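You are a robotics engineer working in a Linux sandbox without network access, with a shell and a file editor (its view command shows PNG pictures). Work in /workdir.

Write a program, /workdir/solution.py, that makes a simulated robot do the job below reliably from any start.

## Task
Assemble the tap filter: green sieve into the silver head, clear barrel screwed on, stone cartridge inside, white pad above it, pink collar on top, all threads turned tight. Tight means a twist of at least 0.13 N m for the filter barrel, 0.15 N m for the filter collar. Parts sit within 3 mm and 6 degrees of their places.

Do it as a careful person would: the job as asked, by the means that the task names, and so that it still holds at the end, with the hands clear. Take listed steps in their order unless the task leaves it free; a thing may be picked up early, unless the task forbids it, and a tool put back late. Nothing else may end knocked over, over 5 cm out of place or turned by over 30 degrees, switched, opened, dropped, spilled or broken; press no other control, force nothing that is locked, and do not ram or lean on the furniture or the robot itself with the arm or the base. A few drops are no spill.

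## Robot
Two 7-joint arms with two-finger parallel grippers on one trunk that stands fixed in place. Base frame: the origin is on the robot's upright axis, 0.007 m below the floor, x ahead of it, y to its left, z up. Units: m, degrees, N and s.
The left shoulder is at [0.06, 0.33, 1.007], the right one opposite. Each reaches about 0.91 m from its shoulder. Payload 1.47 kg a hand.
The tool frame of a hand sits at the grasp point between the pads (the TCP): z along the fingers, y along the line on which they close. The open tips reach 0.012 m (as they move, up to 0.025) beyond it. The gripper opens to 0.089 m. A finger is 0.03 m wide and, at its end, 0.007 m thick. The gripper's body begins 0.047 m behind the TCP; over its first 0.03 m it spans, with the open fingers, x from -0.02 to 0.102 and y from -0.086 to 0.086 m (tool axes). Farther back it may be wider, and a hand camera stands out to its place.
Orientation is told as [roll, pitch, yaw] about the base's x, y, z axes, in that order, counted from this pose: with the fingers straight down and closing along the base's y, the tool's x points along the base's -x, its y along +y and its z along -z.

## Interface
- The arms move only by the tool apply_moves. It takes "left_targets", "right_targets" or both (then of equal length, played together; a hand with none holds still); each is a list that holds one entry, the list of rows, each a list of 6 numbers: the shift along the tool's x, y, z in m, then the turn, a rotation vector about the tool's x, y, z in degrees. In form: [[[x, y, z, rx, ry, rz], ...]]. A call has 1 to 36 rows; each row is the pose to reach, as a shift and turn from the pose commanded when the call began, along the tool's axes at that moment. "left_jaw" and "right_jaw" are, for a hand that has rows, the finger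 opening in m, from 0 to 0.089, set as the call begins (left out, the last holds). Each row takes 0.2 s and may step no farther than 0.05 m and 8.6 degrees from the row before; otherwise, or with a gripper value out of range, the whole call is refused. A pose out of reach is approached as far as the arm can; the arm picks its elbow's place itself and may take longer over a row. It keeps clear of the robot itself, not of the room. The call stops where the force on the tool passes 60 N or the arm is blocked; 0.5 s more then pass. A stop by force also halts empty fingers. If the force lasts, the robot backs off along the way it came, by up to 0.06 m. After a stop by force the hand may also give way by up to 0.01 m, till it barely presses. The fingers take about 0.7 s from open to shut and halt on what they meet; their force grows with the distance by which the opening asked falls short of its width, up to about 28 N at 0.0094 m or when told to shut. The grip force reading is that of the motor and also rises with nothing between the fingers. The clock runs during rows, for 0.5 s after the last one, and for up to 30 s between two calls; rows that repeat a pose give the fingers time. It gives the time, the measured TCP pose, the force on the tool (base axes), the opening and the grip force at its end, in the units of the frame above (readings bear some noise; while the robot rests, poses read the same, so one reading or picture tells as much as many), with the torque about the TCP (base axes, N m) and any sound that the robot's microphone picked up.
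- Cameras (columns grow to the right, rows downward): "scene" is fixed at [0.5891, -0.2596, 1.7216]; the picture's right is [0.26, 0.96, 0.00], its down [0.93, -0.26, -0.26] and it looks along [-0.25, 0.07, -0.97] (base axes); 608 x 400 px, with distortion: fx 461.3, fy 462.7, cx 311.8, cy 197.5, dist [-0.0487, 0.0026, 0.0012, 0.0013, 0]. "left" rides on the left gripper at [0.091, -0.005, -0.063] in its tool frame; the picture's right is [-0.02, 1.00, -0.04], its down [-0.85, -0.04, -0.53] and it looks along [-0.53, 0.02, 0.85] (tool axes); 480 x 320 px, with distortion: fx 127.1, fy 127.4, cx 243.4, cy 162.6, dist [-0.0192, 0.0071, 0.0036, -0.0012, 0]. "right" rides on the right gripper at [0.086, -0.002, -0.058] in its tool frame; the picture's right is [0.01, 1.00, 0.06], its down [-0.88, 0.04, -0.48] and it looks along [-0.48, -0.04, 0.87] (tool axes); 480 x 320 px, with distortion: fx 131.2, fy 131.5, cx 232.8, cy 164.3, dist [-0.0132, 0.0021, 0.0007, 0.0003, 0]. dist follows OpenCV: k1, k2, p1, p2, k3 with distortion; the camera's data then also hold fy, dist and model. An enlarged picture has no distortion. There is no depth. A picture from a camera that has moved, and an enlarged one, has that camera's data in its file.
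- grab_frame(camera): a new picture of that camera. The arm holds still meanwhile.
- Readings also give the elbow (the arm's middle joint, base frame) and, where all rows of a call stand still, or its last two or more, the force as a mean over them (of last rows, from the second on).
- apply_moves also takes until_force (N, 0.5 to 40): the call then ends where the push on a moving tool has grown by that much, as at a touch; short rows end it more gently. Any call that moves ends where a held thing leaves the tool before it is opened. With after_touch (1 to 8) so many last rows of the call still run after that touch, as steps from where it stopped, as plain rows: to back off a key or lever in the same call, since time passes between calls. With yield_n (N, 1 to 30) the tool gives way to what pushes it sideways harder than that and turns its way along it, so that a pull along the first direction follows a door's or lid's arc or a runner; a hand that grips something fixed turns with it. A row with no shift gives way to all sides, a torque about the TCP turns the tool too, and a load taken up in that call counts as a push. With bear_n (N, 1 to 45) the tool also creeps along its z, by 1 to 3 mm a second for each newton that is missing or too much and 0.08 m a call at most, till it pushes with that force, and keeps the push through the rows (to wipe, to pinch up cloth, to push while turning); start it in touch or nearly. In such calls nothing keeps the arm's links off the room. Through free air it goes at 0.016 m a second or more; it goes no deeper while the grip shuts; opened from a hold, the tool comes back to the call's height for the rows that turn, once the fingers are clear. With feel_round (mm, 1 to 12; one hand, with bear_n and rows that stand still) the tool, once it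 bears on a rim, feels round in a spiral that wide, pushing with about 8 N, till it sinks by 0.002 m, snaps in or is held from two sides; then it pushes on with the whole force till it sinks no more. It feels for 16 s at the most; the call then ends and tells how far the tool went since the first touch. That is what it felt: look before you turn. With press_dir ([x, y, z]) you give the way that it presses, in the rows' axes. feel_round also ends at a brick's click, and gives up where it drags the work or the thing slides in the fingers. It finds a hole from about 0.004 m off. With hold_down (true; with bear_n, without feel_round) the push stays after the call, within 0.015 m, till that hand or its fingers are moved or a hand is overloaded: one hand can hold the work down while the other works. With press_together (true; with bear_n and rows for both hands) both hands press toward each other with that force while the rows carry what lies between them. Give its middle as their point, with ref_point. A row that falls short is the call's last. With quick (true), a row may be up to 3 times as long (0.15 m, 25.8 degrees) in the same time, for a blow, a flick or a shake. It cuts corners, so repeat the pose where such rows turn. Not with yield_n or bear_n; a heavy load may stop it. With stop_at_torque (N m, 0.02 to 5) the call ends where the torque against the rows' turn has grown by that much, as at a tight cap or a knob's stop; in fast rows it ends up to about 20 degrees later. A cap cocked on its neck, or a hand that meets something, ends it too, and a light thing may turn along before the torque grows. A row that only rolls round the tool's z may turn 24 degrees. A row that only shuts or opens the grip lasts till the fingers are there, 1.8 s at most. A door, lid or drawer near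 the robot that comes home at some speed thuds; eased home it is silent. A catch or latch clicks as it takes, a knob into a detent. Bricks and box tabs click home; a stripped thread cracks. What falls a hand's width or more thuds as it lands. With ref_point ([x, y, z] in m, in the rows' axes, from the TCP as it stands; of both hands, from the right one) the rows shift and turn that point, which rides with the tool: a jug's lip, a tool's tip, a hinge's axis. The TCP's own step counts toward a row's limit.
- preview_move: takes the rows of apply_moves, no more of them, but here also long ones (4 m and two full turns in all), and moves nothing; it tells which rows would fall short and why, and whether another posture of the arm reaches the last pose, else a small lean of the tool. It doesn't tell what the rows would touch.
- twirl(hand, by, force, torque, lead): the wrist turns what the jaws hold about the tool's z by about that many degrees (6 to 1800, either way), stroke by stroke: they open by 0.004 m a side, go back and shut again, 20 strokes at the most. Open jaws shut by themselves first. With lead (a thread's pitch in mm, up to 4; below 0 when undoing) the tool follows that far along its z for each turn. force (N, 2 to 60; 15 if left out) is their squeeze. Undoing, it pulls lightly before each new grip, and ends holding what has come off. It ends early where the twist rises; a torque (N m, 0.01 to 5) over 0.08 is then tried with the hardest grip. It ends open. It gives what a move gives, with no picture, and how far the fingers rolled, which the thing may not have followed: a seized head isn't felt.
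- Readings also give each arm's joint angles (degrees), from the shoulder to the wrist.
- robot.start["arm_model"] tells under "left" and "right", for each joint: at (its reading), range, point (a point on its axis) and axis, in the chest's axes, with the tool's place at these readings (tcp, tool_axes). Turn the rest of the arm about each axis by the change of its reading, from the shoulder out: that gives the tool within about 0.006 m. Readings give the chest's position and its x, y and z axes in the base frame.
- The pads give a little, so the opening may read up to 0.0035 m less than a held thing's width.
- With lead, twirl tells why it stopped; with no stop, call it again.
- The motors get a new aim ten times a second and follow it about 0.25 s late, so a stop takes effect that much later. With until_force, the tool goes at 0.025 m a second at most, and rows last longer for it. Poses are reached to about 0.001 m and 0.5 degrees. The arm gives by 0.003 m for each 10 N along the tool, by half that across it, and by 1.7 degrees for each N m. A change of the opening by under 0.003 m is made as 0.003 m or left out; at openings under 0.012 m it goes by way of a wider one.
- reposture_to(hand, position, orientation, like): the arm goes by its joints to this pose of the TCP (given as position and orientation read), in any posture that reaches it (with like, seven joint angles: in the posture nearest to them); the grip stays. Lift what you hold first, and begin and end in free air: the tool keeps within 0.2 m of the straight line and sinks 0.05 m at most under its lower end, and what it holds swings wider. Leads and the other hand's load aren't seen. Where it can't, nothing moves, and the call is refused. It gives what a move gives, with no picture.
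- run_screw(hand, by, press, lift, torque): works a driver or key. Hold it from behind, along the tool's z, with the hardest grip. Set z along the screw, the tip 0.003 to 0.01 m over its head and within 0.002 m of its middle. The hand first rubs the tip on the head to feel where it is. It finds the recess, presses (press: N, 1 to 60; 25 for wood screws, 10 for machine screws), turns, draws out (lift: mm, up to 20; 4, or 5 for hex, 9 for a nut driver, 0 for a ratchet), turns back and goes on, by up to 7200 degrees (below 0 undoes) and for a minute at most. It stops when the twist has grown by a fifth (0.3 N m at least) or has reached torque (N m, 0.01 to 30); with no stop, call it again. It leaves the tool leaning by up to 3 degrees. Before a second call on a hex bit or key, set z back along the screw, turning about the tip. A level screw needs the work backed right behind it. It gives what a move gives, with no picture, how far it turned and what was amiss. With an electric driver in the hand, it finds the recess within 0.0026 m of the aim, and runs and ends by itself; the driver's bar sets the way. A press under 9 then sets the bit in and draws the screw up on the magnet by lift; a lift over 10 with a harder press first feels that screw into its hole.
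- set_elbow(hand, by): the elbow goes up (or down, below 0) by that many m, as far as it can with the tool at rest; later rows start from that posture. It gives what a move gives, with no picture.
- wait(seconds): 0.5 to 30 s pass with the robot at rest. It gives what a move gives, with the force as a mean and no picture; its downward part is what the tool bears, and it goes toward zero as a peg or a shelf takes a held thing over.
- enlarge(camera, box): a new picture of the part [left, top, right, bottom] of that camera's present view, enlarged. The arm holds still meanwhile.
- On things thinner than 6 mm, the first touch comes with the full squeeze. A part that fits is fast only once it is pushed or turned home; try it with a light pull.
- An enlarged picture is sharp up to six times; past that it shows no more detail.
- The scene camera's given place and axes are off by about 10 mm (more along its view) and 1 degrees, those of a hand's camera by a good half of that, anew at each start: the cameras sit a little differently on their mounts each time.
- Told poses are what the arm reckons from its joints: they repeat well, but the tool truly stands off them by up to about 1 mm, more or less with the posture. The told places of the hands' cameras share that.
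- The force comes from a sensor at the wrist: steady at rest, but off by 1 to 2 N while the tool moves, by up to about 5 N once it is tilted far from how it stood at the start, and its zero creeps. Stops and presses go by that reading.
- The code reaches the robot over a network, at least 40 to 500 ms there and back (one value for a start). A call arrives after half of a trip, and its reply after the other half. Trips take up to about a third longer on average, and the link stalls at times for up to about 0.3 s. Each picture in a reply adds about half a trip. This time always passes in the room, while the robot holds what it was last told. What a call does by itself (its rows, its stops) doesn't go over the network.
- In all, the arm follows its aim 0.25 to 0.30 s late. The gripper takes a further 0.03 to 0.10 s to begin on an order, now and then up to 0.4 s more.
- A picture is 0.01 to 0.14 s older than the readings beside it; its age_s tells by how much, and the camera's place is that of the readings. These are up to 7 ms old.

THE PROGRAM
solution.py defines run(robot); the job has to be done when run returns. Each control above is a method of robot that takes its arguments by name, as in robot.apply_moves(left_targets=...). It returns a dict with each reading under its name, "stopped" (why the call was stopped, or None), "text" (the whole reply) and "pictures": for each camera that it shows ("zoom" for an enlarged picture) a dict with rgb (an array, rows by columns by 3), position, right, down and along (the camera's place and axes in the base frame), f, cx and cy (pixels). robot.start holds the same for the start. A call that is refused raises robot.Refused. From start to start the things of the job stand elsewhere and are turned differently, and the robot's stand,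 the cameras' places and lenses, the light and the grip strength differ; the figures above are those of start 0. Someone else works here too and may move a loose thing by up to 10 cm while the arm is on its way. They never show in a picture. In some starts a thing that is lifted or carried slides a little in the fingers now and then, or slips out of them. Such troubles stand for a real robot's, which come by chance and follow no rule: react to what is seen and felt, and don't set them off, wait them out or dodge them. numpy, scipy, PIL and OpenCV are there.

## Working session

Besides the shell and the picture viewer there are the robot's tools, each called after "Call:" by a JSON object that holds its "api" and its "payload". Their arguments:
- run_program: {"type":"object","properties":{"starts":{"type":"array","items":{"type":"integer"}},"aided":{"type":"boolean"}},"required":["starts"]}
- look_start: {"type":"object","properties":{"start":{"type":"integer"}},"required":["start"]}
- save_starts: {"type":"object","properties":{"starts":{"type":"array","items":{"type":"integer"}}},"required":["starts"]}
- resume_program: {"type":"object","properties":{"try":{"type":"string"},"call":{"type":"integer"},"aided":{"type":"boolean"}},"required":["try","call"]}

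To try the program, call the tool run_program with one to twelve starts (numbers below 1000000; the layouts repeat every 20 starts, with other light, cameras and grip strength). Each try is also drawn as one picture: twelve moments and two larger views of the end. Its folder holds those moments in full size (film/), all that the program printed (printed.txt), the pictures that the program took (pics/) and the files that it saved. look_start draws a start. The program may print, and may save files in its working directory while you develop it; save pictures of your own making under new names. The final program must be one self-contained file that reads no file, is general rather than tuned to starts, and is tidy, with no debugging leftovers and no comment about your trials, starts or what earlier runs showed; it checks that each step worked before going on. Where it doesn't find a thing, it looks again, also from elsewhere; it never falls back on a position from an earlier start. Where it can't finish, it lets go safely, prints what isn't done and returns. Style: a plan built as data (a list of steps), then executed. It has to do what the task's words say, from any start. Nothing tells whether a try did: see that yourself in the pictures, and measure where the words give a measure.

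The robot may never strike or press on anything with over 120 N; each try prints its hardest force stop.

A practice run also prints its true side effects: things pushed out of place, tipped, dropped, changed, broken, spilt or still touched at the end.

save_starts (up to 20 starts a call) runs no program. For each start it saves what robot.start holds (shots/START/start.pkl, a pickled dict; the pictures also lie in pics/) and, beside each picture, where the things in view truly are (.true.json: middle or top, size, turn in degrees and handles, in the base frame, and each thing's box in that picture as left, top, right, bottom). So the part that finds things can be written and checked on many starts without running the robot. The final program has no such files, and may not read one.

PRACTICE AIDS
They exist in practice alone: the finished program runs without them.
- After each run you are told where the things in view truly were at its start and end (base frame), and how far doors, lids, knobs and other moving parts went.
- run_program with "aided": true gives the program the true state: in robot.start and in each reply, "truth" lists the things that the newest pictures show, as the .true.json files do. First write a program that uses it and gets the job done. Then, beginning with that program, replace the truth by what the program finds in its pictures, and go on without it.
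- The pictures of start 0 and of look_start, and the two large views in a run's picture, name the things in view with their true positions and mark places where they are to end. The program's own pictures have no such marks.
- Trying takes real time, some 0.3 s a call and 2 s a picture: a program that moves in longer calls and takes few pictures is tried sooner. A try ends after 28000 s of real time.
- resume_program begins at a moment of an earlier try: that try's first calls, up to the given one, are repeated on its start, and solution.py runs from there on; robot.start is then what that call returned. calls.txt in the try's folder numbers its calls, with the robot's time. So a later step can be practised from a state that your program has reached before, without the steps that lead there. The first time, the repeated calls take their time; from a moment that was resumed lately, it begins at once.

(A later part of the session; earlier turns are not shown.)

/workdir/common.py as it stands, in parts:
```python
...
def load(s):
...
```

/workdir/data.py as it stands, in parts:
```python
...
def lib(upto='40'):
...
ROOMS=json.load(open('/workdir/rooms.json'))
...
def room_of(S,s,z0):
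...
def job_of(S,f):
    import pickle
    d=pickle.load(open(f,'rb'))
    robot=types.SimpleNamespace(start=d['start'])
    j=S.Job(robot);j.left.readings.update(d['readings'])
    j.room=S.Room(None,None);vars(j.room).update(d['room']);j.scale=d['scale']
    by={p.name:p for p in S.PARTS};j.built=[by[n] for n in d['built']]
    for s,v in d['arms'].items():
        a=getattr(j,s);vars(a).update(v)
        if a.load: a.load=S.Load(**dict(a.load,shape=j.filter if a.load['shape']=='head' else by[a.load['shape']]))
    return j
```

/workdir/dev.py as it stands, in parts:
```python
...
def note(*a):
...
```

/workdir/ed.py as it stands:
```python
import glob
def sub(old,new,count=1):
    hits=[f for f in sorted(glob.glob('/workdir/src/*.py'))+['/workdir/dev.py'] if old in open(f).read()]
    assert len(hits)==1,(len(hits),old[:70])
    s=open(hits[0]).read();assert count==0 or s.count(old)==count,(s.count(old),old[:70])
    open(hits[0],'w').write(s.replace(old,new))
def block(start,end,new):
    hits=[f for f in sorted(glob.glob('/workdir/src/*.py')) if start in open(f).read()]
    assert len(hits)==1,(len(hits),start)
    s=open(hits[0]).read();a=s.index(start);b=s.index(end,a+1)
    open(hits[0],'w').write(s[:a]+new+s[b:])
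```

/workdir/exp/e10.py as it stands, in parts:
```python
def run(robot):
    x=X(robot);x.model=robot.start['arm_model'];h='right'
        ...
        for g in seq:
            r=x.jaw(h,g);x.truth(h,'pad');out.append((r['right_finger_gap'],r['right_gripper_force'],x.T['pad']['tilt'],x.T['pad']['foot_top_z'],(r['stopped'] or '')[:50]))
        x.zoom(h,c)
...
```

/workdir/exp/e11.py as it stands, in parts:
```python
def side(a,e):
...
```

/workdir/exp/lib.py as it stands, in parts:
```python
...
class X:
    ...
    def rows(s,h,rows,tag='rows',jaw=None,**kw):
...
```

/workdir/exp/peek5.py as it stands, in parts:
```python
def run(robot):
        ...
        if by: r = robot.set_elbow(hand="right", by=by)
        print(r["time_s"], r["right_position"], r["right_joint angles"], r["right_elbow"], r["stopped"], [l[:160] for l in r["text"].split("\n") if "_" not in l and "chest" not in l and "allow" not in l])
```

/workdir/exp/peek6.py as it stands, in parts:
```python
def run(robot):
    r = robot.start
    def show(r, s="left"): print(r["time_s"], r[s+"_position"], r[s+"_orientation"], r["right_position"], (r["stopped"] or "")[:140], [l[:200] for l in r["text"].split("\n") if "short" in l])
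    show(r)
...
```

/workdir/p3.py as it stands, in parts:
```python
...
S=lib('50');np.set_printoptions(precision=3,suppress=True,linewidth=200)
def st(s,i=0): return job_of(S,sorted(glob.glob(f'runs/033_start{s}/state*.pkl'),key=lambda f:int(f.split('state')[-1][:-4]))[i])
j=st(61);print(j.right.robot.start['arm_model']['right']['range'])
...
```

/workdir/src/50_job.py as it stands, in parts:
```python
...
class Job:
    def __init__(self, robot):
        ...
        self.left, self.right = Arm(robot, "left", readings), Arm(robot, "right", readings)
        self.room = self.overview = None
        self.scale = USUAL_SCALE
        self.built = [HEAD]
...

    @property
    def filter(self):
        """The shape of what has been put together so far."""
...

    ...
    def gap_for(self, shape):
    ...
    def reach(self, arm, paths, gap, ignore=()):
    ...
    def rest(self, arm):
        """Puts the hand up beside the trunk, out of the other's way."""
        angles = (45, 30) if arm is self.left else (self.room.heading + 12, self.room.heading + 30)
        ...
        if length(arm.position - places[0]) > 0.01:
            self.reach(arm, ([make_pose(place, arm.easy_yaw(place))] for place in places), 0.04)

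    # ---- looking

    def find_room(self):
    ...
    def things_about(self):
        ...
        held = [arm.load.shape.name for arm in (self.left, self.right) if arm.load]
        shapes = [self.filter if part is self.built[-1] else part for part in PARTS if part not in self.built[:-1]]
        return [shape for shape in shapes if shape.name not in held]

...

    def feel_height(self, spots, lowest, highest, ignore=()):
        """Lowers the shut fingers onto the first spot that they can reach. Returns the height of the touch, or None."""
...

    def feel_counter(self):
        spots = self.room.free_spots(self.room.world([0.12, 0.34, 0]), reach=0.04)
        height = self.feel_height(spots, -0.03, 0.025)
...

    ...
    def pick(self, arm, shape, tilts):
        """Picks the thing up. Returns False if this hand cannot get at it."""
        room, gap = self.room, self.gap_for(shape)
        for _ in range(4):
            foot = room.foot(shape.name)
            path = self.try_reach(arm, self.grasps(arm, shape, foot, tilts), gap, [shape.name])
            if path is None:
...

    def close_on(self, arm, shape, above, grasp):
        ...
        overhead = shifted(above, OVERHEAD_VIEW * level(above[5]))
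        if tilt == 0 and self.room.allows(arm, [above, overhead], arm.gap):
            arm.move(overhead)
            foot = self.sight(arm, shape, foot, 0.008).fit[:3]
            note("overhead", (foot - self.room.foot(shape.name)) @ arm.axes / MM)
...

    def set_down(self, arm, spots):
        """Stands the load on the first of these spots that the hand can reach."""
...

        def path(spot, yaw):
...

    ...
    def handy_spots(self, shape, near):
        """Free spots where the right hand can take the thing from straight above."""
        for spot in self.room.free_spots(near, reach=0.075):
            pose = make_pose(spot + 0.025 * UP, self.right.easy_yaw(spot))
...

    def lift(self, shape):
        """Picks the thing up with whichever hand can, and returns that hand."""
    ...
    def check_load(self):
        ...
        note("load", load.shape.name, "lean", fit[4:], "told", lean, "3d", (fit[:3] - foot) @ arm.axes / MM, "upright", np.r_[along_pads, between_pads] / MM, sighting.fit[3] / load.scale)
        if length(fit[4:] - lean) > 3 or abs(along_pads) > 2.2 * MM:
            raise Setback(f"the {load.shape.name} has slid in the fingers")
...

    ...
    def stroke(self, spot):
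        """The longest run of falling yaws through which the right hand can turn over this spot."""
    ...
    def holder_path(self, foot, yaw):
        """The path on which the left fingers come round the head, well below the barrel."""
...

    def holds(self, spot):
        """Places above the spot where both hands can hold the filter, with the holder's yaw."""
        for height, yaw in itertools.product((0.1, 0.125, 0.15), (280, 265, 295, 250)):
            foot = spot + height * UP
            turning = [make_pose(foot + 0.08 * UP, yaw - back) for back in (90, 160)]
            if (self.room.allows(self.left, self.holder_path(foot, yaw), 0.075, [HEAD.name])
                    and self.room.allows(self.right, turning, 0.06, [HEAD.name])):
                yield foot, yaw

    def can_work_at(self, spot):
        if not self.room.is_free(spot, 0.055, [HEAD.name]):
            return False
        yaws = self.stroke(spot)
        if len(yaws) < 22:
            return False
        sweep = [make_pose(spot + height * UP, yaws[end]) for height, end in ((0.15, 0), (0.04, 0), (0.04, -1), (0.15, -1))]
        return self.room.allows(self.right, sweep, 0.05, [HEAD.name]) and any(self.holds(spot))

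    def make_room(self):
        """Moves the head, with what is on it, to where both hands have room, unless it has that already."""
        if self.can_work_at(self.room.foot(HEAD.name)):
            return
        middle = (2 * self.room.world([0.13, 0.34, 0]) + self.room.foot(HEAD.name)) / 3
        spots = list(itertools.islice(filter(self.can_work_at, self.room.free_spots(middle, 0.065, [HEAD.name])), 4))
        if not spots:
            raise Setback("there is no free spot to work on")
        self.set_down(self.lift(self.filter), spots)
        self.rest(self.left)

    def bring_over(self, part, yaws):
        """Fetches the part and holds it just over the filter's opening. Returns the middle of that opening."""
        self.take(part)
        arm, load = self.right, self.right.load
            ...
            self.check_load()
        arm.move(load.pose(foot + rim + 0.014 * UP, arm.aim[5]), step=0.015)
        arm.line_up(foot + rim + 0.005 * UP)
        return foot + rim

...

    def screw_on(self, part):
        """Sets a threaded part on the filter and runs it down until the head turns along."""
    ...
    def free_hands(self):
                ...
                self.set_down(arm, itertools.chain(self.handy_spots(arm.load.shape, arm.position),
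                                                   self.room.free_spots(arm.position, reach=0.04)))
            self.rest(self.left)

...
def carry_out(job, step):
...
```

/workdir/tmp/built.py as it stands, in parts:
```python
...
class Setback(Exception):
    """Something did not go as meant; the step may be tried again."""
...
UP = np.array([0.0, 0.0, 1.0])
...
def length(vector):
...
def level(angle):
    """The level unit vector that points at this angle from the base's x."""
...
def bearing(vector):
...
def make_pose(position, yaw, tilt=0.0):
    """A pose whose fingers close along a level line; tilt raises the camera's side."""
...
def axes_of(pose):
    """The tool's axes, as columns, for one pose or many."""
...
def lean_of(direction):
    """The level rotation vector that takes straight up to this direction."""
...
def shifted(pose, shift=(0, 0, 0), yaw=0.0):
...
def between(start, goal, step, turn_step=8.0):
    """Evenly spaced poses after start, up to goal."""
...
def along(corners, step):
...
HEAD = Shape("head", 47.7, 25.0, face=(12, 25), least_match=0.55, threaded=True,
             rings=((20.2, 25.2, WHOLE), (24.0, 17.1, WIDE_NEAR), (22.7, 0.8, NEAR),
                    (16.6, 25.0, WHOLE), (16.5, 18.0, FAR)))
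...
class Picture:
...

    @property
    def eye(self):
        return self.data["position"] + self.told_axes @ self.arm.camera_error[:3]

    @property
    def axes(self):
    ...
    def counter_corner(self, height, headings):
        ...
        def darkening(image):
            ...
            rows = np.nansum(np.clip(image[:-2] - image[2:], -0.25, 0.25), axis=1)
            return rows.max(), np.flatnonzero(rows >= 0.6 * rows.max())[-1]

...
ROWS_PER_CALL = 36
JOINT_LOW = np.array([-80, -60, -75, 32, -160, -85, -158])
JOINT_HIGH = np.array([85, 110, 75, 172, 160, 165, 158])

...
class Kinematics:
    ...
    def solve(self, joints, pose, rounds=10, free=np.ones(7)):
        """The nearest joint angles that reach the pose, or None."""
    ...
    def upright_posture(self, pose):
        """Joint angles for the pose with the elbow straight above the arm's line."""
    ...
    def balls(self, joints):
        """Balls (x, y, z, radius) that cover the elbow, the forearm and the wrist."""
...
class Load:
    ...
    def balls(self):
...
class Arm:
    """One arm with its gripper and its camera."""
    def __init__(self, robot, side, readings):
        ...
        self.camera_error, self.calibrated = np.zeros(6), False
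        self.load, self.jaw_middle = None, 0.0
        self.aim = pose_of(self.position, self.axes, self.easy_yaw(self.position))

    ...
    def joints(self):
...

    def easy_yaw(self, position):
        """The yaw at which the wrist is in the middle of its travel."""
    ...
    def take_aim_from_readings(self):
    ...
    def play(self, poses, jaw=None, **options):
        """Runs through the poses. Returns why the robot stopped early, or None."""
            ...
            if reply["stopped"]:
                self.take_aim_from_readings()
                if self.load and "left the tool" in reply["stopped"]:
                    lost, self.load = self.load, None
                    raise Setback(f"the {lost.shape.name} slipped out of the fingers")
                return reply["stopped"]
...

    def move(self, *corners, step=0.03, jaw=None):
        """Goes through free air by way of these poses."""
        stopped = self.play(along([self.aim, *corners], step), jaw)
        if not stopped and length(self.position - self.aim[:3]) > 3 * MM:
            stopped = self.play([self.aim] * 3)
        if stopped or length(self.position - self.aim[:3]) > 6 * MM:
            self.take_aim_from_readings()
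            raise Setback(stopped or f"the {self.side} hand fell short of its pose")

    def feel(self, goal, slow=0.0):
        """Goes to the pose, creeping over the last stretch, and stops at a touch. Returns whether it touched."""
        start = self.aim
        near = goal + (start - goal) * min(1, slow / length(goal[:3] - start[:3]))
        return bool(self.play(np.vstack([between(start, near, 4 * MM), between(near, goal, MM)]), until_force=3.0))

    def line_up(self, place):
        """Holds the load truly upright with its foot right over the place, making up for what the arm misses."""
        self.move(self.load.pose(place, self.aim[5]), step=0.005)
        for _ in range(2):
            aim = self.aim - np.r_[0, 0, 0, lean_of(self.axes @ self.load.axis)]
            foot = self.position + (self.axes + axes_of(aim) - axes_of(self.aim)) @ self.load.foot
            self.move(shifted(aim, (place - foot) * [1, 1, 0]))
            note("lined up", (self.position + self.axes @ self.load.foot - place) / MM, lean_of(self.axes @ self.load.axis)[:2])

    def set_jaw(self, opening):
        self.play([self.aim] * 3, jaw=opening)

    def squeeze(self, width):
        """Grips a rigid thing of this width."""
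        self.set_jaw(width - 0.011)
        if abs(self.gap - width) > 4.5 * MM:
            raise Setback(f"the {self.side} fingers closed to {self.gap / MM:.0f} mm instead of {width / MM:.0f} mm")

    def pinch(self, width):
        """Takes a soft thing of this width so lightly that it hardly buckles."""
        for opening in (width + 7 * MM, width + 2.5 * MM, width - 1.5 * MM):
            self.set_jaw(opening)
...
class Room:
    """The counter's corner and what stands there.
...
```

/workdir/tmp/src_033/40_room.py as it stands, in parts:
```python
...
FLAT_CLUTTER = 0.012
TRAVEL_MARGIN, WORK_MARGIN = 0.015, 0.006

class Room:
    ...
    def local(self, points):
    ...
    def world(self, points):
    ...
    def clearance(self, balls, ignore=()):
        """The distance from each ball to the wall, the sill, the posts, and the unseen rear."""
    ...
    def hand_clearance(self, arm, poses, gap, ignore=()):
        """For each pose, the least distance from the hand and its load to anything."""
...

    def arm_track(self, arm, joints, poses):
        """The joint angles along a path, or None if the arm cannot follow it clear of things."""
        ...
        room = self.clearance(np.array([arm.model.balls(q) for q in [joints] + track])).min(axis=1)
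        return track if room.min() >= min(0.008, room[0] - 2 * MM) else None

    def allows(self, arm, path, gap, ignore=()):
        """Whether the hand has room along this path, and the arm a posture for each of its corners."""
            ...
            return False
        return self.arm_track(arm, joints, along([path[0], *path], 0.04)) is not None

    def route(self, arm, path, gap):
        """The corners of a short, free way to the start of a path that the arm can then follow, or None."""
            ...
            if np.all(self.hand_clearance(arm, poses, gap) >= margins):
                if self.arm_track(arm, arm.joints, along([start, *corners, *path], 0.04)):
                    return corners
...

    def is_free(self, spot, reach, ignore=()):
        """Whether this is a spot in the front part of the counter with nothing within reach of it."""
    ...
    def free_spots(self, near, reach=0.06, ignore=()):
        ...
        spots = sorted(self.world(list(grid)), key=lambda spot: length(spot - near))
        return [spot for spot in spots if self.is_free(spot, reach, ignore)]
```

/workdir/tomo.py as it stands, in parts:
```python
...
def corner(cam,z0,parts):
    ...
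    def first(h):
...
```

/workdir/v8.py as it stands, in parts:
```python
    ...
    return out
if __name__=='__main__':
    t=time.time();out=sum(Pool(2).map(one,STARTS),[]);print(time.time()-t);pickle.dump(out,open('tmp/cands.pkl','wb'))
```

View /workdir/tmp/m.png

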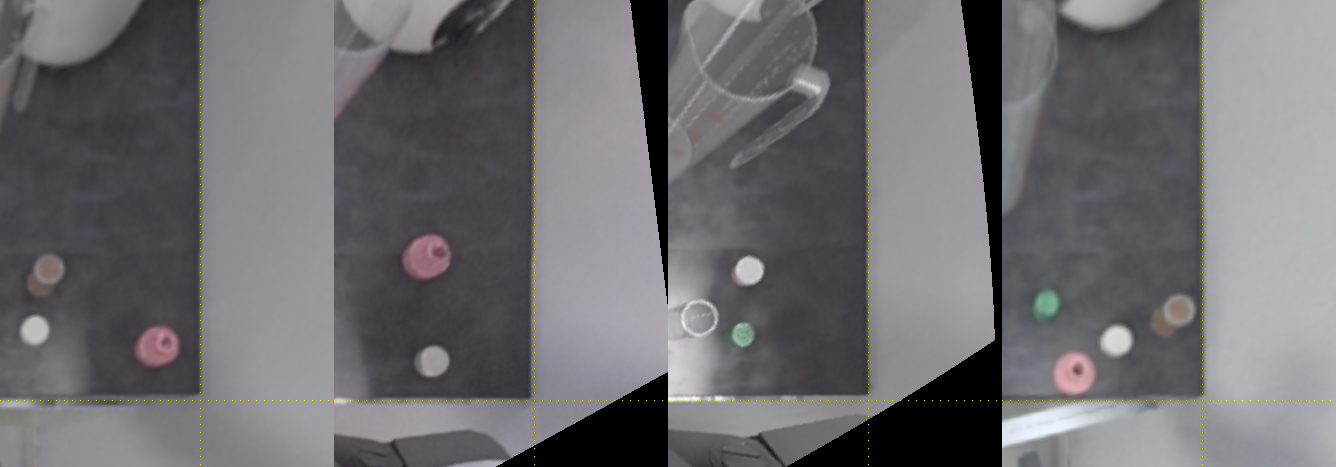

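```bash
cd /workdir && python3 - <<'E'
from ed import *
sub("np.flatnonzero(rows >= 0.6 * rows.max())[-1]","np.flatnonzero(rows >= 0.6 * rows.max())[-1] + 1")
sub('''JOINT_LOW = np.array([-80, -60, -75, 32, -160, -85, -158])
JOINT_HIGH = np.array([85, 110, 75, 172, 160, 165, 158])''','''JOINT_LOW = np.array([-160, -60, -160, 32, -160, -85, -158])
JOINT_HIGH = np.array([160, 110, 160, 172, 160, 165, 158])''')
sub('''        self.load, self.jaw_middle = None, 0.0
''','''        self.load, self.partner, self.jaw_middle = None, None, 0.0
''')
sub('''        self.room = self.overview = None
''','''        self.left.partner, self.right.partner = self.right, self.left
        self.room = self.overview = None
''')
sub('''                self.take_aim_from_readings()
                if self.load and''','''                self.take_aim_from_readings()
                if "until_force" not in options:
                    self.partner.take_aim_from_readings()
                if self.load and''')
block('''    def move(self, *corners''','''    def set_jaw''','''    def move(self, *corners, step=0.03, jaw=None):
        """Goes through free air by way of these poses."""
        goal = corners[-1]
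        stopped = self.play(along([self.aim, *corners], step), jaw)
        if not stopped and length(self.position - goal[:3]) > 2 * MM:
            stopped = self.play([goal] * 3)
        if not stopped and length(self.position - goal[:3]) > 2 * MM:
            self.take_aim_from_readings()
            if length(self.position - goal[:3]) < 0.02:
                stopped = self.play([goal] * 3)
        if stopped or length(self.position - goal[:3]) > 5 * MM:
            self.take_aim_from_readings()
            raise Setback(stopped or f"the {self.side} hand fell short of its pose")

    def feel(self, goal, slow=0.0):
        """Goes to the pose, creeping over the last stretch, and stops at a touch. Returns whether it touched."""
        start, way = self.aim, goal - self.aim
        near = goal - way * min(1, slow / length(way[:3]))
        touched = self.play(np.vstack([between(start, near, 4 * MM), between(near, goal, MM)]), until_force=3.0)
        if touched:
            self.aim = start + way * ((self.position - start[:3]) @ way[:3]) / length(way[:3]) ** 2
        return bool(touched)

    def line_up(self, place):
        """Brings the load down to this place, truly upright, making up for what the arm misses on the way."""
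        misses = []
        for height in (0.009, 0.007, 0.005, 0.003):
            self.move(self.load.pose(place + height * UP, self.aim[5]), step=0.015)
            foot = self.position + self.axes @ self.load.foot
            misses.append(np.r_[foot - place - height * UP, lean_of(self.axes @ self.load.axis)])
        miss = np.mean(misses, axis=0)
        pose = self.load.pose(place, self.aim[5])
        self.move(shifted(pose - miss, (axes_of(pose) - axes_of(pose - miss)) @ self.load.foot))
        note("lined up", miss[:5] / [MM, MM, MM, 1, 1], (self.position + self.axes @ self.load.foot - place) / MM, lean_of(self.axes @ self.load.axis)[:2])

''')
sub('''        arm.move(load.pose(foot + rim + 0.014 * UP, arm.aim[5]), step=0.015)
''','')
block('''    def is_free(self''','''        return [spot for spot in spots if self.is_free(spot, reach, ignore)]''','''    def crampedness(self, spots, ignore=()):
        """By how much each spot lacks a comfortable distance from things, the counter's edge and the wall."""
        depth, offset, _ = self.local(spots).T
        room = self.clearance(np.c_[spots, np.zeros(len(spots))], ignore)
        return np.maximum([0.07 - room, 0.08 - depth, (0.2 - offset) / 2, offset - 0.49], 0).sum(axis=0)

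    def free_spots(self, near, reach, ignore=()):
        """Spots in the counter's front part with nothing within reach; the roomy ones near that place come first."""
        spots = self.world(list(itertools.product(np.arange(0.05, 0.28, 0.015), np.arange(0.13, 0.54, 0.02), [0])))
        spots = spots[self.clearance(np.c_[spots, np.full(len(spots), reach)], ignore) > 0]
        return spots[np.argsort(length(spots - near) + 10 * self.crampedness(spots, ignore))]
''')
sub('''        return [spot for spot in spots if self.is_free(spot, reach, ignore)]
''','')
sub('''    def arm_track(self, arm, joints, poses):''','''    def arm_track(self, arm, joints, poses, margin):''')
sub("min(0.008, room[0] - 2 * MM) else None","min(margin, room[0] - 2 * MM) else None")
sub('''        return self.arm_track(arm, joints, along([path[0], *path], 0.04)) is not None''','''        return (self.clearance(arm.model.balls(joints)).min() > ARM_MARGIN
                and self.arm_track(arm, joints, along([path[0], *path], 0.04), ARM_MARGIN) is not None)''')
sub("along([start, *corners, *path], 0.04)):","along([start, *corners, *path], 0.04), ARM_MARGIN):")
sub("TRAVEL_MARGIN, WORK_MARGIN = 0.015, 0.006","ARM_MARGIN, TRAVEL_MARGIN, WORK_MARGIN = 0.012, 0.015, 0.006")
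sub("self.room.free_spots(self.room.world([0.12, 0.34, 0]), reach=0.04)","self.room.free_spots(self.room.world([0.1, 0.3, 0]), 0.02)")
sub("for spot in self.room.free_spots(near, reach=0.075):","for spot in self.room.free_spots(near, 0.045):")
sub("self.room.free_spots(arm.position, reach=0.04)","self.room.free_spots(arm.position, 0.035)")
sub('''        if tilt == 0 and self.room.allows(arm, [above, overhead], arm.gap):
            arm.move(overhead)
''','''        if tilt == 0 and self.room.is_open(arm, [overhead, above]):
            arm.move(overhead)
''')
sub('''    def route(self, arm, path, gap):''','''    def is_open(self, arm, corners):
        """Whether the arm can go straight through these poses from where it stands."""
        return (self.hand_clearance(arm, along([arm.aim, *corners], 0.01), arm.gap).min() > WORK_MARGIN
                and self.arm_track(arm, arm.joints, along([arm.aim, *corners], 0.03), ARM_MARGIN) is not None)

    def route(self, arm, path, gap):''')
sub('''        if length(fit[4:] - lean) > 3 or abs(along_pads) > 2.2 * MM:''','''        most_lean, most_shift = (3.5, 2.5 * MM) if load.shape.threaded else (8, 3.5 * MM)
        if length(fit[4:] - lean) > most_lean or abs(along_pads) > most_shift:''')
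E
grep -n "room\[0\]" src/40_room.py; python3 - <<'E'
import json,glob
for s in range(20):
    names=set()
    for f in glob.glob(f'/workdir/shots/{s}/pics/*.true.json')+glob.glob(f'/workdir/shots/{s+20}/pics/*.true.json'):
        names|={t['name'].split()[-1] for t in json.load(open(f))['things']}
    for f in glob.glob(f'/workdir/runs/022_start{s+40}/truth0.json'):
        T=json.load(open(f)); names|={(t['name'] if isinstance(t,dict) else t).split()[-1] for t in T}
    print(s,{'head','sieve','cartridge','pad','barrel','collar','jug','timer'}-names,end='; ')
print(str(T)[:300])
E
```

```text
66:        return track if room.min() >= min(margin, room[0] - 2 * MM) else None
0 set(); 1 set(); 2 {'jug', 'timer'}; 3 set(); 4 set(); 5 {'jug', 'timer'}; 6 set(); 7 set(); 8 {'timer'}; 9 set(); 10 set(); 11 set(); 12 set(); 13 set(); 14 set(); 15 set(); 16 {'jug', 'timer'}; 17 set(); 18 {'jug', 'timer'}; 19 {'jug', 'timer'}; {'head': {'name': 'filter head', 'centre': [0.626, -0.178, 0.761], 'size': [0.049, 0.049, 0.026], 'yaw': -54.0, 'tilt': 0, 'foot_top_z': [0.748, 0.774]}, 'sieve': {'name': 'filter sieve', 'centre': [0.668, -0.041, 0.759], 'size': [0.033, 0.033, 0.021], 'yaw': -113.0, 'tilt': 0, 'foot_top_z': [0.748,
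```

```bash
cd /workdir && python3 - <<'E'
from ed import *
sub('''            self.reach(arm, ([make_pose(place, arm.easy_yaw(place))] for place in places), 0.04)
''','''            self.reach(arm, ([make_pose(place, arm.easy_yaw(place))] for place in places), 0.04)
        if arm.elbow_has_strayed:
            arm.reposture(arm.aim)
''')
sub('''"""Puts the hand up beside the trunk, out of the other's way."""''','''"""Puts the hand up beside the trunk, out of the other's way, with the elbow upright."""''')
sub('''    def easy_yaw(self, position):''','''    @property
    def elbow_has_strayed(self):
        return abs(self.joints[2]) > 30

    def easy_yaw(self, position):''')
sub('''        room, gap = self.room, self.gap_for(shape)
        for _ in range(4):''','''        room, gap = self.room, self.gap_for(shape)
        if arm.elbow_has_strayed:
            self.rest(arm)
        for _ in range(4):''')
block('''    def holds(self, spot):''','''    def bring_over''','''    def holds(self, spot):
        """Places above the spot where both hands can hold the filter, with the holder's yaw."""
        for height, yaw in itertools.product((0.1, 0.125, 0.15), (280, 265, 295, 250)):
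            foot = spot + height * UP
            turning = [make_pose(foot + 0.08 * UP, yaw - back) for back in (90, 160)]
            if (self.room.allows(self.left, self.holder_path(foot, yaw), 0.075, [HEAD.name])
                    and self.room.allows(self.right, turning, 0.06, [HEAD.name])):
                yield foot, yaw

    def can_work_at(self, spot, spare=0.02):
        """Whether both hands can do all their work on the filter at this spot, with so much room and reach to spare."""
        room, yaws = self.room, self.stroke(spot)
        if room.local(spot)[0] < 0.04 or room.clearance(np.r_[spot, 0.04], [HEAD.name]) < spare or len(yaws) < 22:
            return False
        further = spot - spare * level(self.right.easy_yaw(spot))
        sweep = [make_pose(further + height * UP, yaws[end])
                 for height, end in ((0.17, 0), (0.04, 0), (0.04, -1), (0.17, -1))]
        return room.allows(self.right, sweep, 0.05, [HEAD.name]) and any(self.holds(spot)) and any(self.holds(further))

    def make_room(self):
        """Moves the head, with what is on it, to where both hands have room, unless it has that already."""
        foot = self.room.foot(HEAD.name)
        if self.can_work_at(foot, spare=0.01):
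            return
        spots = self.room.free_spots((2 * self.room.world([0.13, 0.34, 0]) + foot) / 3, 0.06, [HEAD.name])
        spots = list(itertools.islice(filter(self.can_work_at, spots), 4))
        if not spots:
            raise Setback("there is no free spot to work on")
        self.set_down(self.lift(self.stack), spots)
        self.rest(self.left)

''')
sub("self.filter","self.stack",0)
sub("def filter(self)","def stack(self)")
E
sed -i 's/j\.filter/j.stack/' data.py
cat > mock.py <<'E'
"""kinematic dry run of the plan: python3 mock.py first last [v]"""
from data import *
import sys,pickle,time,io,contextlib,traceback
from scipy.spatial.transform import Rotation
S=lib('50');np.set_printoptions(precision=3,suppress=True,linewidth=200)
NAMES=[p.name for p in S.PARTS]
def layout(L):
    T={}
    for f in glob.glob(f'shots/{L}/pics/*.true.json')+glob.glob(f'shots/{L+20}/pics/*.true.json'):
        for t in json.load(open(f))['things']: T[t['name'].split()[-1]]=t
    for f in glob.glob(f'runs/022_start{L+40}/truth0.json'): T.update(json.load(open(f)))
    r=room_of(S,L,ROOMS[str(L)][3])
    uv={k:r.local(np.array(T[k]['centre']))[:2] for k in NAMES+['jug','timer'] if k in T}
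    uv.setdefault('jug',np.array([.36,.33]));uv.setdefault('timer',np.array([.34,.49]))
    return uv,T['head']['size'][0]/.0477
LAY=[layout(L) for L in range(20)]
def scene(seed):
    rng=np.random.default_rng(seed);L=seed%20;r=room_of(S,L,ROOMS[str(L)][3]);uv,scale=LAY[L];uv=dict(uv)
    if seed>=40:
        for _ in range(1000):
            uv=dict(LAY[rng.integers(20)][0]);ps=[uv[n]+rng.normal(0,.01,2) for n in NAMES];ps=[np.maximum(ps[i],[.025,.045]) for i in rng.permutation(6)];uv.update(zip(NAMES,ps))
            w=r.world(np.c_[ps,np.zeros(6)])
            d=np.minimum(*[S.length(w-[.06,y,1.007]) for y in(.33,-.33)])
            if d.max()<0.9 and min(S.length(a-b) for i,a in enumerate(ps) for b in ps[:i])>.065: break
        scale=rng.uniform(.9,1.04)
    return r,{k:r.world([*v,0]) for k,v in uv.items()},scale,rng.uniform(0,360),rng
def mock(seed,verbose=False):
    room,W,scale,handle,rng=scene(seed)
    start=pickle.load(open(f'shots/{seed%20}/start.pkl','rb'))
    robot=types.SimpleNamespace(start=start,Refused=KeyError);job=S.Job(robot);ev=[]
    def put(a,pose,q):
        R=a.readings;R[a.side+'_position']=pose[:3].copy();R[a.side+'_joint angles']=q
        R[a.side+'_orientation']=Rotation.from_matrix(S.axes_of(pose)@S.FINGERS_DOWN).as_euler('xyz',degrees=True);a.aim=pose
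    def play(a,poses,jaw=None,**o):
        if jaw is not None: a.readings[a.side+'_finger_gap']=min(jaw,.089)
        poses=np.array(poses)
        for p in list(poses[::3])+[poses[-1]]:
            q=a.model.solve(a.joints,p,30)
            if q is None or q[3]<26: ev.append('short@'+traceback.extract_stack()[-3].name);a.aim=poses[-1];return None
            put(a,p,q)
    S.Arm.play=play
    def reposture(a,pose): put(a,pose,a.model.upright_posture(pose))
    S.Arm.reposture=reposture
    S.Arm.squeeze=S.Arm.pinch=lambda a,w:a.set_jaw(w)
    def feel(a,goal,slow=0):
        by=traceback.extract_stack()[-2].name
        if by=='feel_height': goal=S.shifted(goal,(.03 if slow>.03 else .006)*S.UP)
        if by=='screw_on': goal=S.shifted(goal,.006*S.UP)
        if by=='set_down': W[a.load.shape.name]=np.r_[(goal[:3]+S.axes_of(goal)@a.load.foot)[:2]+rng.normal(0,.001,2),room.corner[2]]
        a.play(S.between(a.aim,goal,.01));return by in('feel_height','screw_on','set_down')
    S.Arm.feel=feel
    def find_room(j):
        j.left.reposture(S.make_pose([0.36,0.42,1.08],240));j.right.reposture(S.make_pose([0.42,-0.12,1.09],200,45))
        j.room=S.Room(room.corner.copy(),room.heading);j.scale=scale;j.rest(j.left)
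        j.overview=types.SimpleNamespace(counter_corner=lambda *a:None)
    pic=types.SimpleNamespace(upright_bars=lambda feet:0.3*(S.length(feet-W['jug']-S.JUG_HANDLE*S.level(handle))<.02))
    S.Arm.close_up=lambda a,p:pic
    S.Job.recognise=lambda j,pics,shapes,al:{s.name:W[s.name] for s in shapes} if pics else {}
    S.Job.sight=lambda j,a,sh,foot,d=0:types.SimpleNamespace(fit=np.r_[W[sh.name],scale,0,0],foot=lambda s:W[sh.name])
    S.solve_camera=lambda ss,h:(np.zeros(6),scale,ss[0].fit[:3])
    S.Job.check_load=lambda j:None
    S.Job.twist=lambda j,foot,a,b,t:j.right.move(j.right.load.pose(foot,a-rng.uniform(10,70)))
    if not hasattr(S,'_co'): S._co=S.Job.close_on
    def co(j,a,sh,above,grasp):
        t=round(grasp[3:5]@S.level(grasp[5]+90)[:2])
        if t or a.side=='left': ev.append('%s:%s%d'%(sh.name[:3],a.side[0],t))
        S._co(j,a,sh,above,grasp)
    S.Job.close_on=co
    t0=time.process_time();find_room(job);bad=None
    for step in S.PLAN[1:]:
        out=io.StringIO()
        with contextlib.redirect_stdout(out): ok=S.carry_out(job,step)
        if out.getvalue(): ev.append('SB[%s]x%d'%(out.getvalue().split('\n')[0][24:],out.getvalue().count('\n')))
        if not ok: bad=step;break
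    return job,W,ev,bad,time.process_time()-t0
S.TRIES_PER_STEP=2
def line(seed):
    job,W,ev,bad,t=mock(seed)
    return bad,any('SB' in e or 'short' in e for e in ev) or t>25,'%d %s %.0fs work%s %s'%(seed,'FAIL' if bad else 'ok',t,job.room.local(W['head'])[:2].round(2),' '.join(ev))
def line2(seed):
    b,a,l=line(seed);return bool(b),a,l
if __name__=='__main__':
    import multiprocessing as mp
    seeds=range(int(sys.argv[1]),int(sys.argv[2])) if ',' not in sys.argv[1] else [int(x) for x in sys.argv[1].split(',') if x]
    with mp.Pool(2) as P: R=P.map(line2,seeds,1)
    for b,a,l in R:
        if a or 'v' in sys.argv: print(l)
    print('failed',sum(b for b,_,_ in R),'of',len(R))
E
export OMP_NUM_THREADS=1 OPENBLAS_NUM_THREADS=1; time python3 mock.py 0 20 v
```

```text
multiprocessing.pool.RemoteTraceback: 
"""
Traceback (most recent call last):
  File "/workdir/mock.py", line 81, in line2
    b,a,l=line(seed);return bool(b),a,l
          ~~~~^^^^^^
  File "/workdir/mock.py", line 78, in line
    job,W,ev,bad,t=mock(seed)
                   ~~~~^^^^^^
  File "/workdir/mock.py", line 72, in mock
    with contextlib.redirect_stdout(out): ok=S.carry_out(job,step)
                                             ~~~~~~~~~~~^^^^^^^^^^
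  File "/workdir/tmp/built.py", line 1362, in carry_out
    return any(attempt(job, step, recover_first=tries > 0) for tries in range(TRIES_PER_STEP))
  File "/workdir/tmp/built.py", line 1362, in <genexpr>
    return any(attempt(job, step, recover_first=tries > 0) for tries in range(TRIES_PER_STEP))
               ~~~~~~~^^^^^^^^^^^^^^^^^^^^^^^^^^^^^^^^^^^^
  File "/workdir/tmp/built.py", line 1354, in attempt
    step.action(job, *step.arguments)
    ~~~~~~~~~~~^^^^^^^^^^^^^^^^^^^^^^
  File "/workdir/tmp/built.py", line 1197, in screw_on
    note("hover", _head_seen(self))
                  ^^^^^^^^^^
NameError: name '_head_seen' is not defined
"""

The above exception was the direct cause of the following exception:

Traceback (most recent call last):
  File "/workdir/mock.py", line 85, in <module>
    with mp.Pool(2) as P: R=P.map(line2,seeds,1)
                            ~~~~~^^^^^^^^^^^^^^^
NameError: name '_head_seen' is not defined

real	0m9.854s
user	0m18.415s
sys	0m0.080s
```

```bash
cd /workdir && sed -i "s/^S.TRIES_PER_STEP=2/S.TRIES_PER_STEP=2;S._head_seen=lambda j:0/" mock.py && sed -i '1a import os;os.environ["OMP_NUM_THREADS"]=os.environ["OPENBLAS_NUM_THREADS"]="1"' mock.py; time python3 mock.py 0 20 v 2>&1 | tail -30
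```

```text
0 FAIL 2s work[0.17 0.29] hea:r20 sie:r35 SB[lay the pad on the cartridge: neither hand can get at the pad]x2
1 FAIL 4s work[0.13 0.25] sie:r20 bar:r-35 SB[lay the pad on the cartridge: neither hand can get at the pad]x2
2 ok 2s work[0.14 0.33] bar:r20
3 FAIL 2s work[0.18 0.63] SB[turn the barrel tight: the right hand finds no free way]x2
4 ok 2s work[0.19 0.35] col:r50
5 ok 2s work[0.12 0.43] bar:r20 col:r35
6 ok 2s work[0.19 0.43] hea:r20 col:r-20
7 FAIL 2s work[0.24 0.49] SB[turn the barrel tight: the right hand finds no free way]x2
8 ok 1s work[0.18 0.34] 
9 ok 1s work[0.11 0.27] hea:r20 pad:r50
10 FAIL 9s work[0.2 0.5] SB[turn the barrel tight: the right hand finds no free way]x1 car:r35 SB[put the cartridge into the barrel: the right hand finds no free way]x2
11 ok 2s work[0.17 0.29] 
12 ok 1s work[0.19 0.49] 
13 FAIL 2s work[0.08 0.31] sie:r35 SB[turn the barrel tight: the right hand finds no free way]x2
14 FAIL 2s work[0.13 0.22] SB[turn the barrel tight: the right hand finds no free way]x2
15 ok 1s work[0.1  0.27] pad:r-20
16 FAIL 2s work[0.09 0.33] bar:r20 SB[put the cartridge into the barrel: the right hand finds no free way]x2
17 FAIL 16s work[0.1  0.27] sie:r35 bar:r20 pad:r50 SB[turn the collar tight: the left hand finds no free way]x2
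18 FAIL 2s work[0.08 0.47] SB[turn the barrel tight: the right hand finds no free way]x2
19 FAIL 2s work[0.13 0.41] SB[put the cartridge into the barrel: too few views for the left camera]x2
failed 11 of 20
real	0m35.552s
user	0m58.402s
sys	0m0.101s
```

```bash
cd /workdir && cat > m1.py <<'E'
from mock import *
S.TRIES_PER_STEP=1
import collections
tr=S.Job.try_reach
def why(room,arm,path,gap,ignore):
    if room.hand_clearance(arm,S.along([path[0],*path],.01),gap,ignore).min()<S.WORK_MARGIN: return 'hand'
    q=arm.model.upright_posture(path[0])
    if q is None: return 'noik'
    if np.any(q<S.JOINT_LOW) or np.any(q>S.JOINT_HIGH): return 'lim%d'%(np.argmax((q<S.JOINT_LOW)|(q>S.JOINT_HIGH))+1)
    if room.clearance(arm.model.balls(q)).min()<=S.ARM_MARGIN: return 'arm%d'%room.clearance(arm.model.balls(q)).argmin()
    if not room.allows(arm,path,gap,ignore): return 'track'
    return 'route'
last=[]
def t(j,arm,paths,gap,ignore=()):
    seen=[]
    def g():
        for p in paths: seen.append(p);yield p
    r=tr(j,arm,g(),gap,ignore)
    if r is None: last.append('   %s %s %s at %s q%s'%(arm.side,'<'.join(f.name for f in traceback.extract_stack()[-2:-5:-1]),dict(collections.Counter(why(j.room,arm,p,gap,ignore) for p in seen[:200])),j.room.local(arm.position),arm.joints.round()))
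    return r
S.Job.try_reach=t
for s in sys.argv[1:]:
    last.clear();print(line(int(s))[2]);print(*last[-2:],sep='\n')
E
python3 m1.py 0 1 3 7 10 13 16 17 19
```

```text
0 FAIL 2s work[0.17 0.29] hea:r20 sie:r35 SB[lay the pad on the cartridge: neither hand can get at the pad]x1
   right pick<lift<take {'hand': 129, 'arm7': 1, 'arm8': 3} at [0.171 0.292 0.103] q[ -4. -12.  21. 148.   6.  43.  -5.]
   left pick<lift<take {'hand': 127, 'noik': 6} at [0.009 1.056 0.34 ] q[-68. -36.  15. 126.   9.  89. -10.]
1 FAIL 4s work[0.13 0.25] sie:r20 bar:r-35 SB[lay the pad on the cartridge: neither hand can get at the pad]x1
   right pick<lift<take {'hand': 129, 'noik': 4} at [0.126 0.25  0.103] q[ 34.  45.   0.  69.  -0.  66. -30.]
   left pick<lift<take {'hand': 127, 'noik': 5, 'track': 1} at [0.095 0.45  0.226] q[ 17.  -6.   2. 121.   0.  65. -93.]
3 FAIL 1s work[0.18 0.63] SB[turn the barrel tight: the right hand finds no free way]x1
   right reach<rest<pick {'route': 4} at [0.18  0.627 0.126] q[ 71.  55. -52.  66.  42.  77. 109.]
7 FAIL 1s work[0.24 0.49] SB[turn the barrel tight: the right hand finds no free way]x1
   right reach<rest<pick {'route': 4} at [0.236 0.494 0.123] q[ 67.  42. -42.  84.  30.  65. 111.]
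10 FAIL 2s work[0.2 0.5] SB[turn the barrel tight: the right hand finds no free way]x1
   right pictures_from<survey<redraw_room {'lim2': 5, 'arm2': 2, 'route': 1} at [0.12 0.34 0.34] q[ 39. -23. -19. 116.  -7.  86.  27.]
   right reach<rest<pick {'route': 4} at [0.199 0.504 0.126] q[ 84.  24. -59. 114.  25.  56. 110.]
13 FAIL 2s work[0.08 0.31] sie:r35 SB[turn the barrel tight: the right hand finds no free way]x1
   right reach<rest<pick {'route': 4} at [0.077 0.311 0.128] q[ 69.  29. -53. 107.  28.  58. 109.]
16 FAIL 1s work[0.09 0.33] bar:r20 SB[put the cartridge into the barrel: the right hand finds no free way]x1
   right reach<rest<pick {'route': 4} at [0.066 0.343 0.133] q[ 60.  44. -46.  83.  33.  67.  28.]
17 FAIL 16s work[0.1  0.28] sie:r35 bar:r20 pad:r50 SB[turn the collar tight: the left hand finds no free way]x1
   left reach<tighten<attempt {'route': 1} at [-0.295  1.13   0.34 ] q[-39. -35.  -4. 128.  -2.  86.   2.]
19 FAIL 2s work[0.13 0.41] SB[put the cartridge into the barrel: too few views for the left camera]x1
   right pictures_from<survey<redraw_room {'lim2': 3, 'route': 5} at [0.06 0.34 0.34] q[ 52. -31. -40. 119. -23.  81.  33.]
   right pick<lift<take {'hand': 132, 'arm8': 1} at [0.106 0.409 0.13 ] q[ -1.   4.   6. 128.  -1.  49.  16.]
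```

```bash
cd /workdir && cat runs/035_start70/printed.txt | cut -c1-220; cat > exp/peek5.py <<'E'
import numpy as np
def run(robot):
    r = robot.wait(seconds=0.5)
    for by in (0, 0.1, 0.1, 0.002, 0.3):
        if by: r = robot.set_elbow(hand="right", by=by)
        d=np.array(r["right_position"])-[.06,-.33,0];e=np.array(r["right_elbow"])-[.06,-.33,0]
        print(r["time_s"], r["right_position"], r["right_joint angles"], r["right_elbow"], round((d[0]*e[1]-d[1]*e[0])/np.hypot(*d[:2]),3), r["stopped"], [l[:160] for l in r["text"].split("\n") if "_" not in l and "chest" not in l and "allow" not in l])
E
cp exp/peek5.py solution.py
```

```text
59.2 [0.232, 0.1951, 1.0977] [53.9, 15.2, 25.3, 78.4, -12.7, 86.3, 79.0] [0.1139, -0.218, 1.277] None []
60.1 [0.232, 0.1951, 1.0977] [53.9, 15.2, 25.3, 78.4, -12.7, 86.3, 79.0] [0.1139, -0.218, 1.277] None ['right hand out of reach, approached as far as the arm can: row 1']
61.0 [0.232, 0.1951, 1.0977] [53.9, 15.2, 25.3, 78.4, -12.7, 86.3, 79.0] [0.1139, -0.218, 1.277] None ['right hand out of reach, approached as far as the arm can: row 1']
62.3 [0.2321, 0.195, 1.0979] [35.8, 19.5, 49.7, 77.9, -21.1, 88.3, 84.2] [0.142, -0.2219, 1.2721] None []
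63.5 [0.2321, 0.1949, 1.0978] [48.9, 16.0, 31.8, 78.3, -14.6, 86.7, 80.2] [0.121, -0.219, 1.276] None ['right hand out of reach, approached as far as the arm can: row 1']
```

Call:
{"api": "resume_program", "payload": {"try": "033_start75", "call": 48}}

```text
start 75: the program ran to its end; ended at 85 s after 5 calls; force stops 0; side effects: none; picture: runs/038_start75/film.png
truly, at the start (base frame, m): filter head middle [0.547, -0.367, 0.76], turned 152.0 degrees; filter sieve middle [0.551, 0.013, 0.758], turned -112.0 degrees; stone cartridge middle [0.562, -0.222, 0.764], turned -36.0 degrees; filter pad middle [0.635, -0.238, 0.753], turned -73.0 degrees; filter barrel middle [0.452, -0.377, 0.773], turned -11.0 degrees; filter collar middle [0.539, -0.144, 0.76], turned -146.0 degrees
truly, at the end (base frame, m): filter head middle [0.583, -0.326, 0.76], turned 152.0 degrees; filter sieve middle [0.551, 0.013, 0.758], turned -112.0 degrees; stone cartridge middle [0.562, -0.222, 0.764], turned -36.0 degrees; filter pad middle [0.635, -0.238, 0.753], turned -73.0 degrees; filter barrel middle [0.452, -0.377, 0.773], turned -11.0 degrees; filter collar middle [0.539, -0.144, 0.76], turned -146.0 degrees; measuring jug middle [0.733, -0.263, 0.821], turned -138.0 degrees; dial middle [0.748, -0.116, 0.796], turned to 0.0 degrees (shut 0.0, open 355.0); kitchen timer middle [0.748, -0.116, 0.766], turned -93.0 degrees; rice cooker heat dial middle [0.858, -0.341, 0.799], turned to 210.0 degrees (shut 210.0, open 0.0); rice cooker middle [0.983, -0.364, 0.841], turned -101.0 degrees; food cupboard door middle [0.418, -0.309, 0.465], turned to 0.0 degrees (shut 0.0, open 88.0); rice cooker lid middle [0.983, -0.364, 0.958], turned -101.0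 degrees; kitchen scale tare button middle [0.646, 0.095, 0.767], slid to -0.0 (shut 0.0, open 0.002)
truly, parts that move: dial turns from 0 (shut) to 355 (open) degrees: 0 at the start, 0 to 0 on the way, 0 at the end; food cupboard door turns from 0 (shut) to 88 (open) degrees: 0 at the start, 0 to 0 on the way, 0 at the end; rice cooker heat dial turns from 210 (shut) to 0 (open) degrees: 210 at the start, 210 to 210 on the way, 210 at the end; top drawer slides from 0 (shut) to 380 (open) mm: 0 at the start, 0 to 0 on the way, 0 at the end; kitchen scale tare button slides from 0 (shut) to 2 (open) mm: -0 at the start, -0 to -0 on the way, -0 at the end
80.6 [0.5829, -0.325, 0.831] [40.0, 26.5, -42.7, 114.1, 23.8, 48.3, 13.4] [0.209, -0.2509, 1.2519] 0.078 None []
81.8 [0.5829, -0.3248, 0.831] [32.9, 23.9, -34.7, 114.4, 18.3, 47.0, 17.1] [0.2089, -0.269, 1.257] 0.06 None ['right hand out of reach, approached as far as the arm can: row 1']
83.2 [0.583, -0.3251, 0.8313] [16.8, 20.8, -17.2, 114.8, 8.4, 45.5, 24.0] [0.2091, -0.3011, 1.2629] 0.028 None ['right hand out of reach, approached as far as the arm can: row 1']
84.3 [0.5829, -0.325, 0.8311] [16.8, 20.8, -17.3, 114.8, 8.5, 45.5, 23.9] [0.2091, -0.3011, 1.2629] 0.027 None []
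85.3 [0.5829, -0.325, 0.8311] [16.8, 20.8, -17.3, 114.8, 8.5, 45.5, 23.9] [0.2091, -0.3011, 1.2629] 0.027 None ['right hand out of reach, approached as far as the arm can: row 1']
```

```bash
cd /workdir && cat > m2.py <<'E'
from mock import *
for s in (61,72,73,77,78):
    j=job_of(S,sorted(glob.glob(f'runs/033_start{s}/state*.pkl'))[0]);L=s%20;T={}
    for f in glob.glob(f'shots/{L}/pics/*.true.json')+glob.glob(f'shots/{L+20}/pics/*.true.json'):
        for t in json.load(open(f))['things']: T[t['name'].split()[-1]]=t
    for f in glob.glob(f'runs/022_start{L+40}/truth0.json'): T.update(json.load(open(f)))
    if 'jug' in T and 'jug' in j.room.posts:
        d=np.array(T['jug']['centre'][:2])-j.room.posts['jug'][:2]
        print(s,T['jug']['yaw'],T['jug']['size'],[int(k.split()[1]) for k in j.room.posts if 'handle' in k],S.length(d),S.bearing(d))
print([ (L,round(min(S.length(uv[n]-uv['jug']) for n in NAMES),3),round(min(S.length(uv[n]-uv['timer']) for n in NAMES),3),round(min(S.length(uv[n]-uv[m]) for n in NAMES for m in NAMES if n<m),3)) for L,(uv,_) in enumerate(LAY)].__repr__().replace('np.float64',''))
E
python3 m2.py
```

```text
61 -32.0 [0.173, 0.12, 0.145] [320] 0.014642830315720076 -40.87708886242964
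72 -129.0 [0.173, 0.12, 0.145] [224, 232] 0.016149526915315758 -135.06392685859504
73 -106.0 [0.173, 0.12, 0.145] [248, 256] 0.003432085559304095 -73.42511381255005
77 -50.0 [0.173, 0.12, 0.145] [312] 0.012528927026746153 -52.19868511664536
[(0, (0.141), (0.172), (0.098)), (1, (0.155), (0.181), (0.112)), (2, (0.152), (0.081), (0.072)), (3, (0.139), (0.157), (0.072)), (4, (0.249), (0.133), (0.082)), (5, (0.139), (0.104), (0.068)), (6, (0.139), (0.175), (0.053)), (7, (0.205), (0.152), (0.087)), (8, (0.232), (0.164), (0.085)), (9, (0.21), (0.089), (0.085)), (10, (0.122), (0.206), (0.082)), (11, (0.137), (0.117), (0.088)), (12, (0.177), (0.179), (0.081)), (13, (0.109), (0.171), (0.121)), (14, (0.124), (0.145), (0.113)), (15, (0.101), (0.166), (0.075)), (16, (0.186), (0.236), (0.08)), (17, (0.207), (0.215), (0.11)), (18, (0.17), (0.208), (0.078)), (19, (0.099), (0.132), (0.053))]
```

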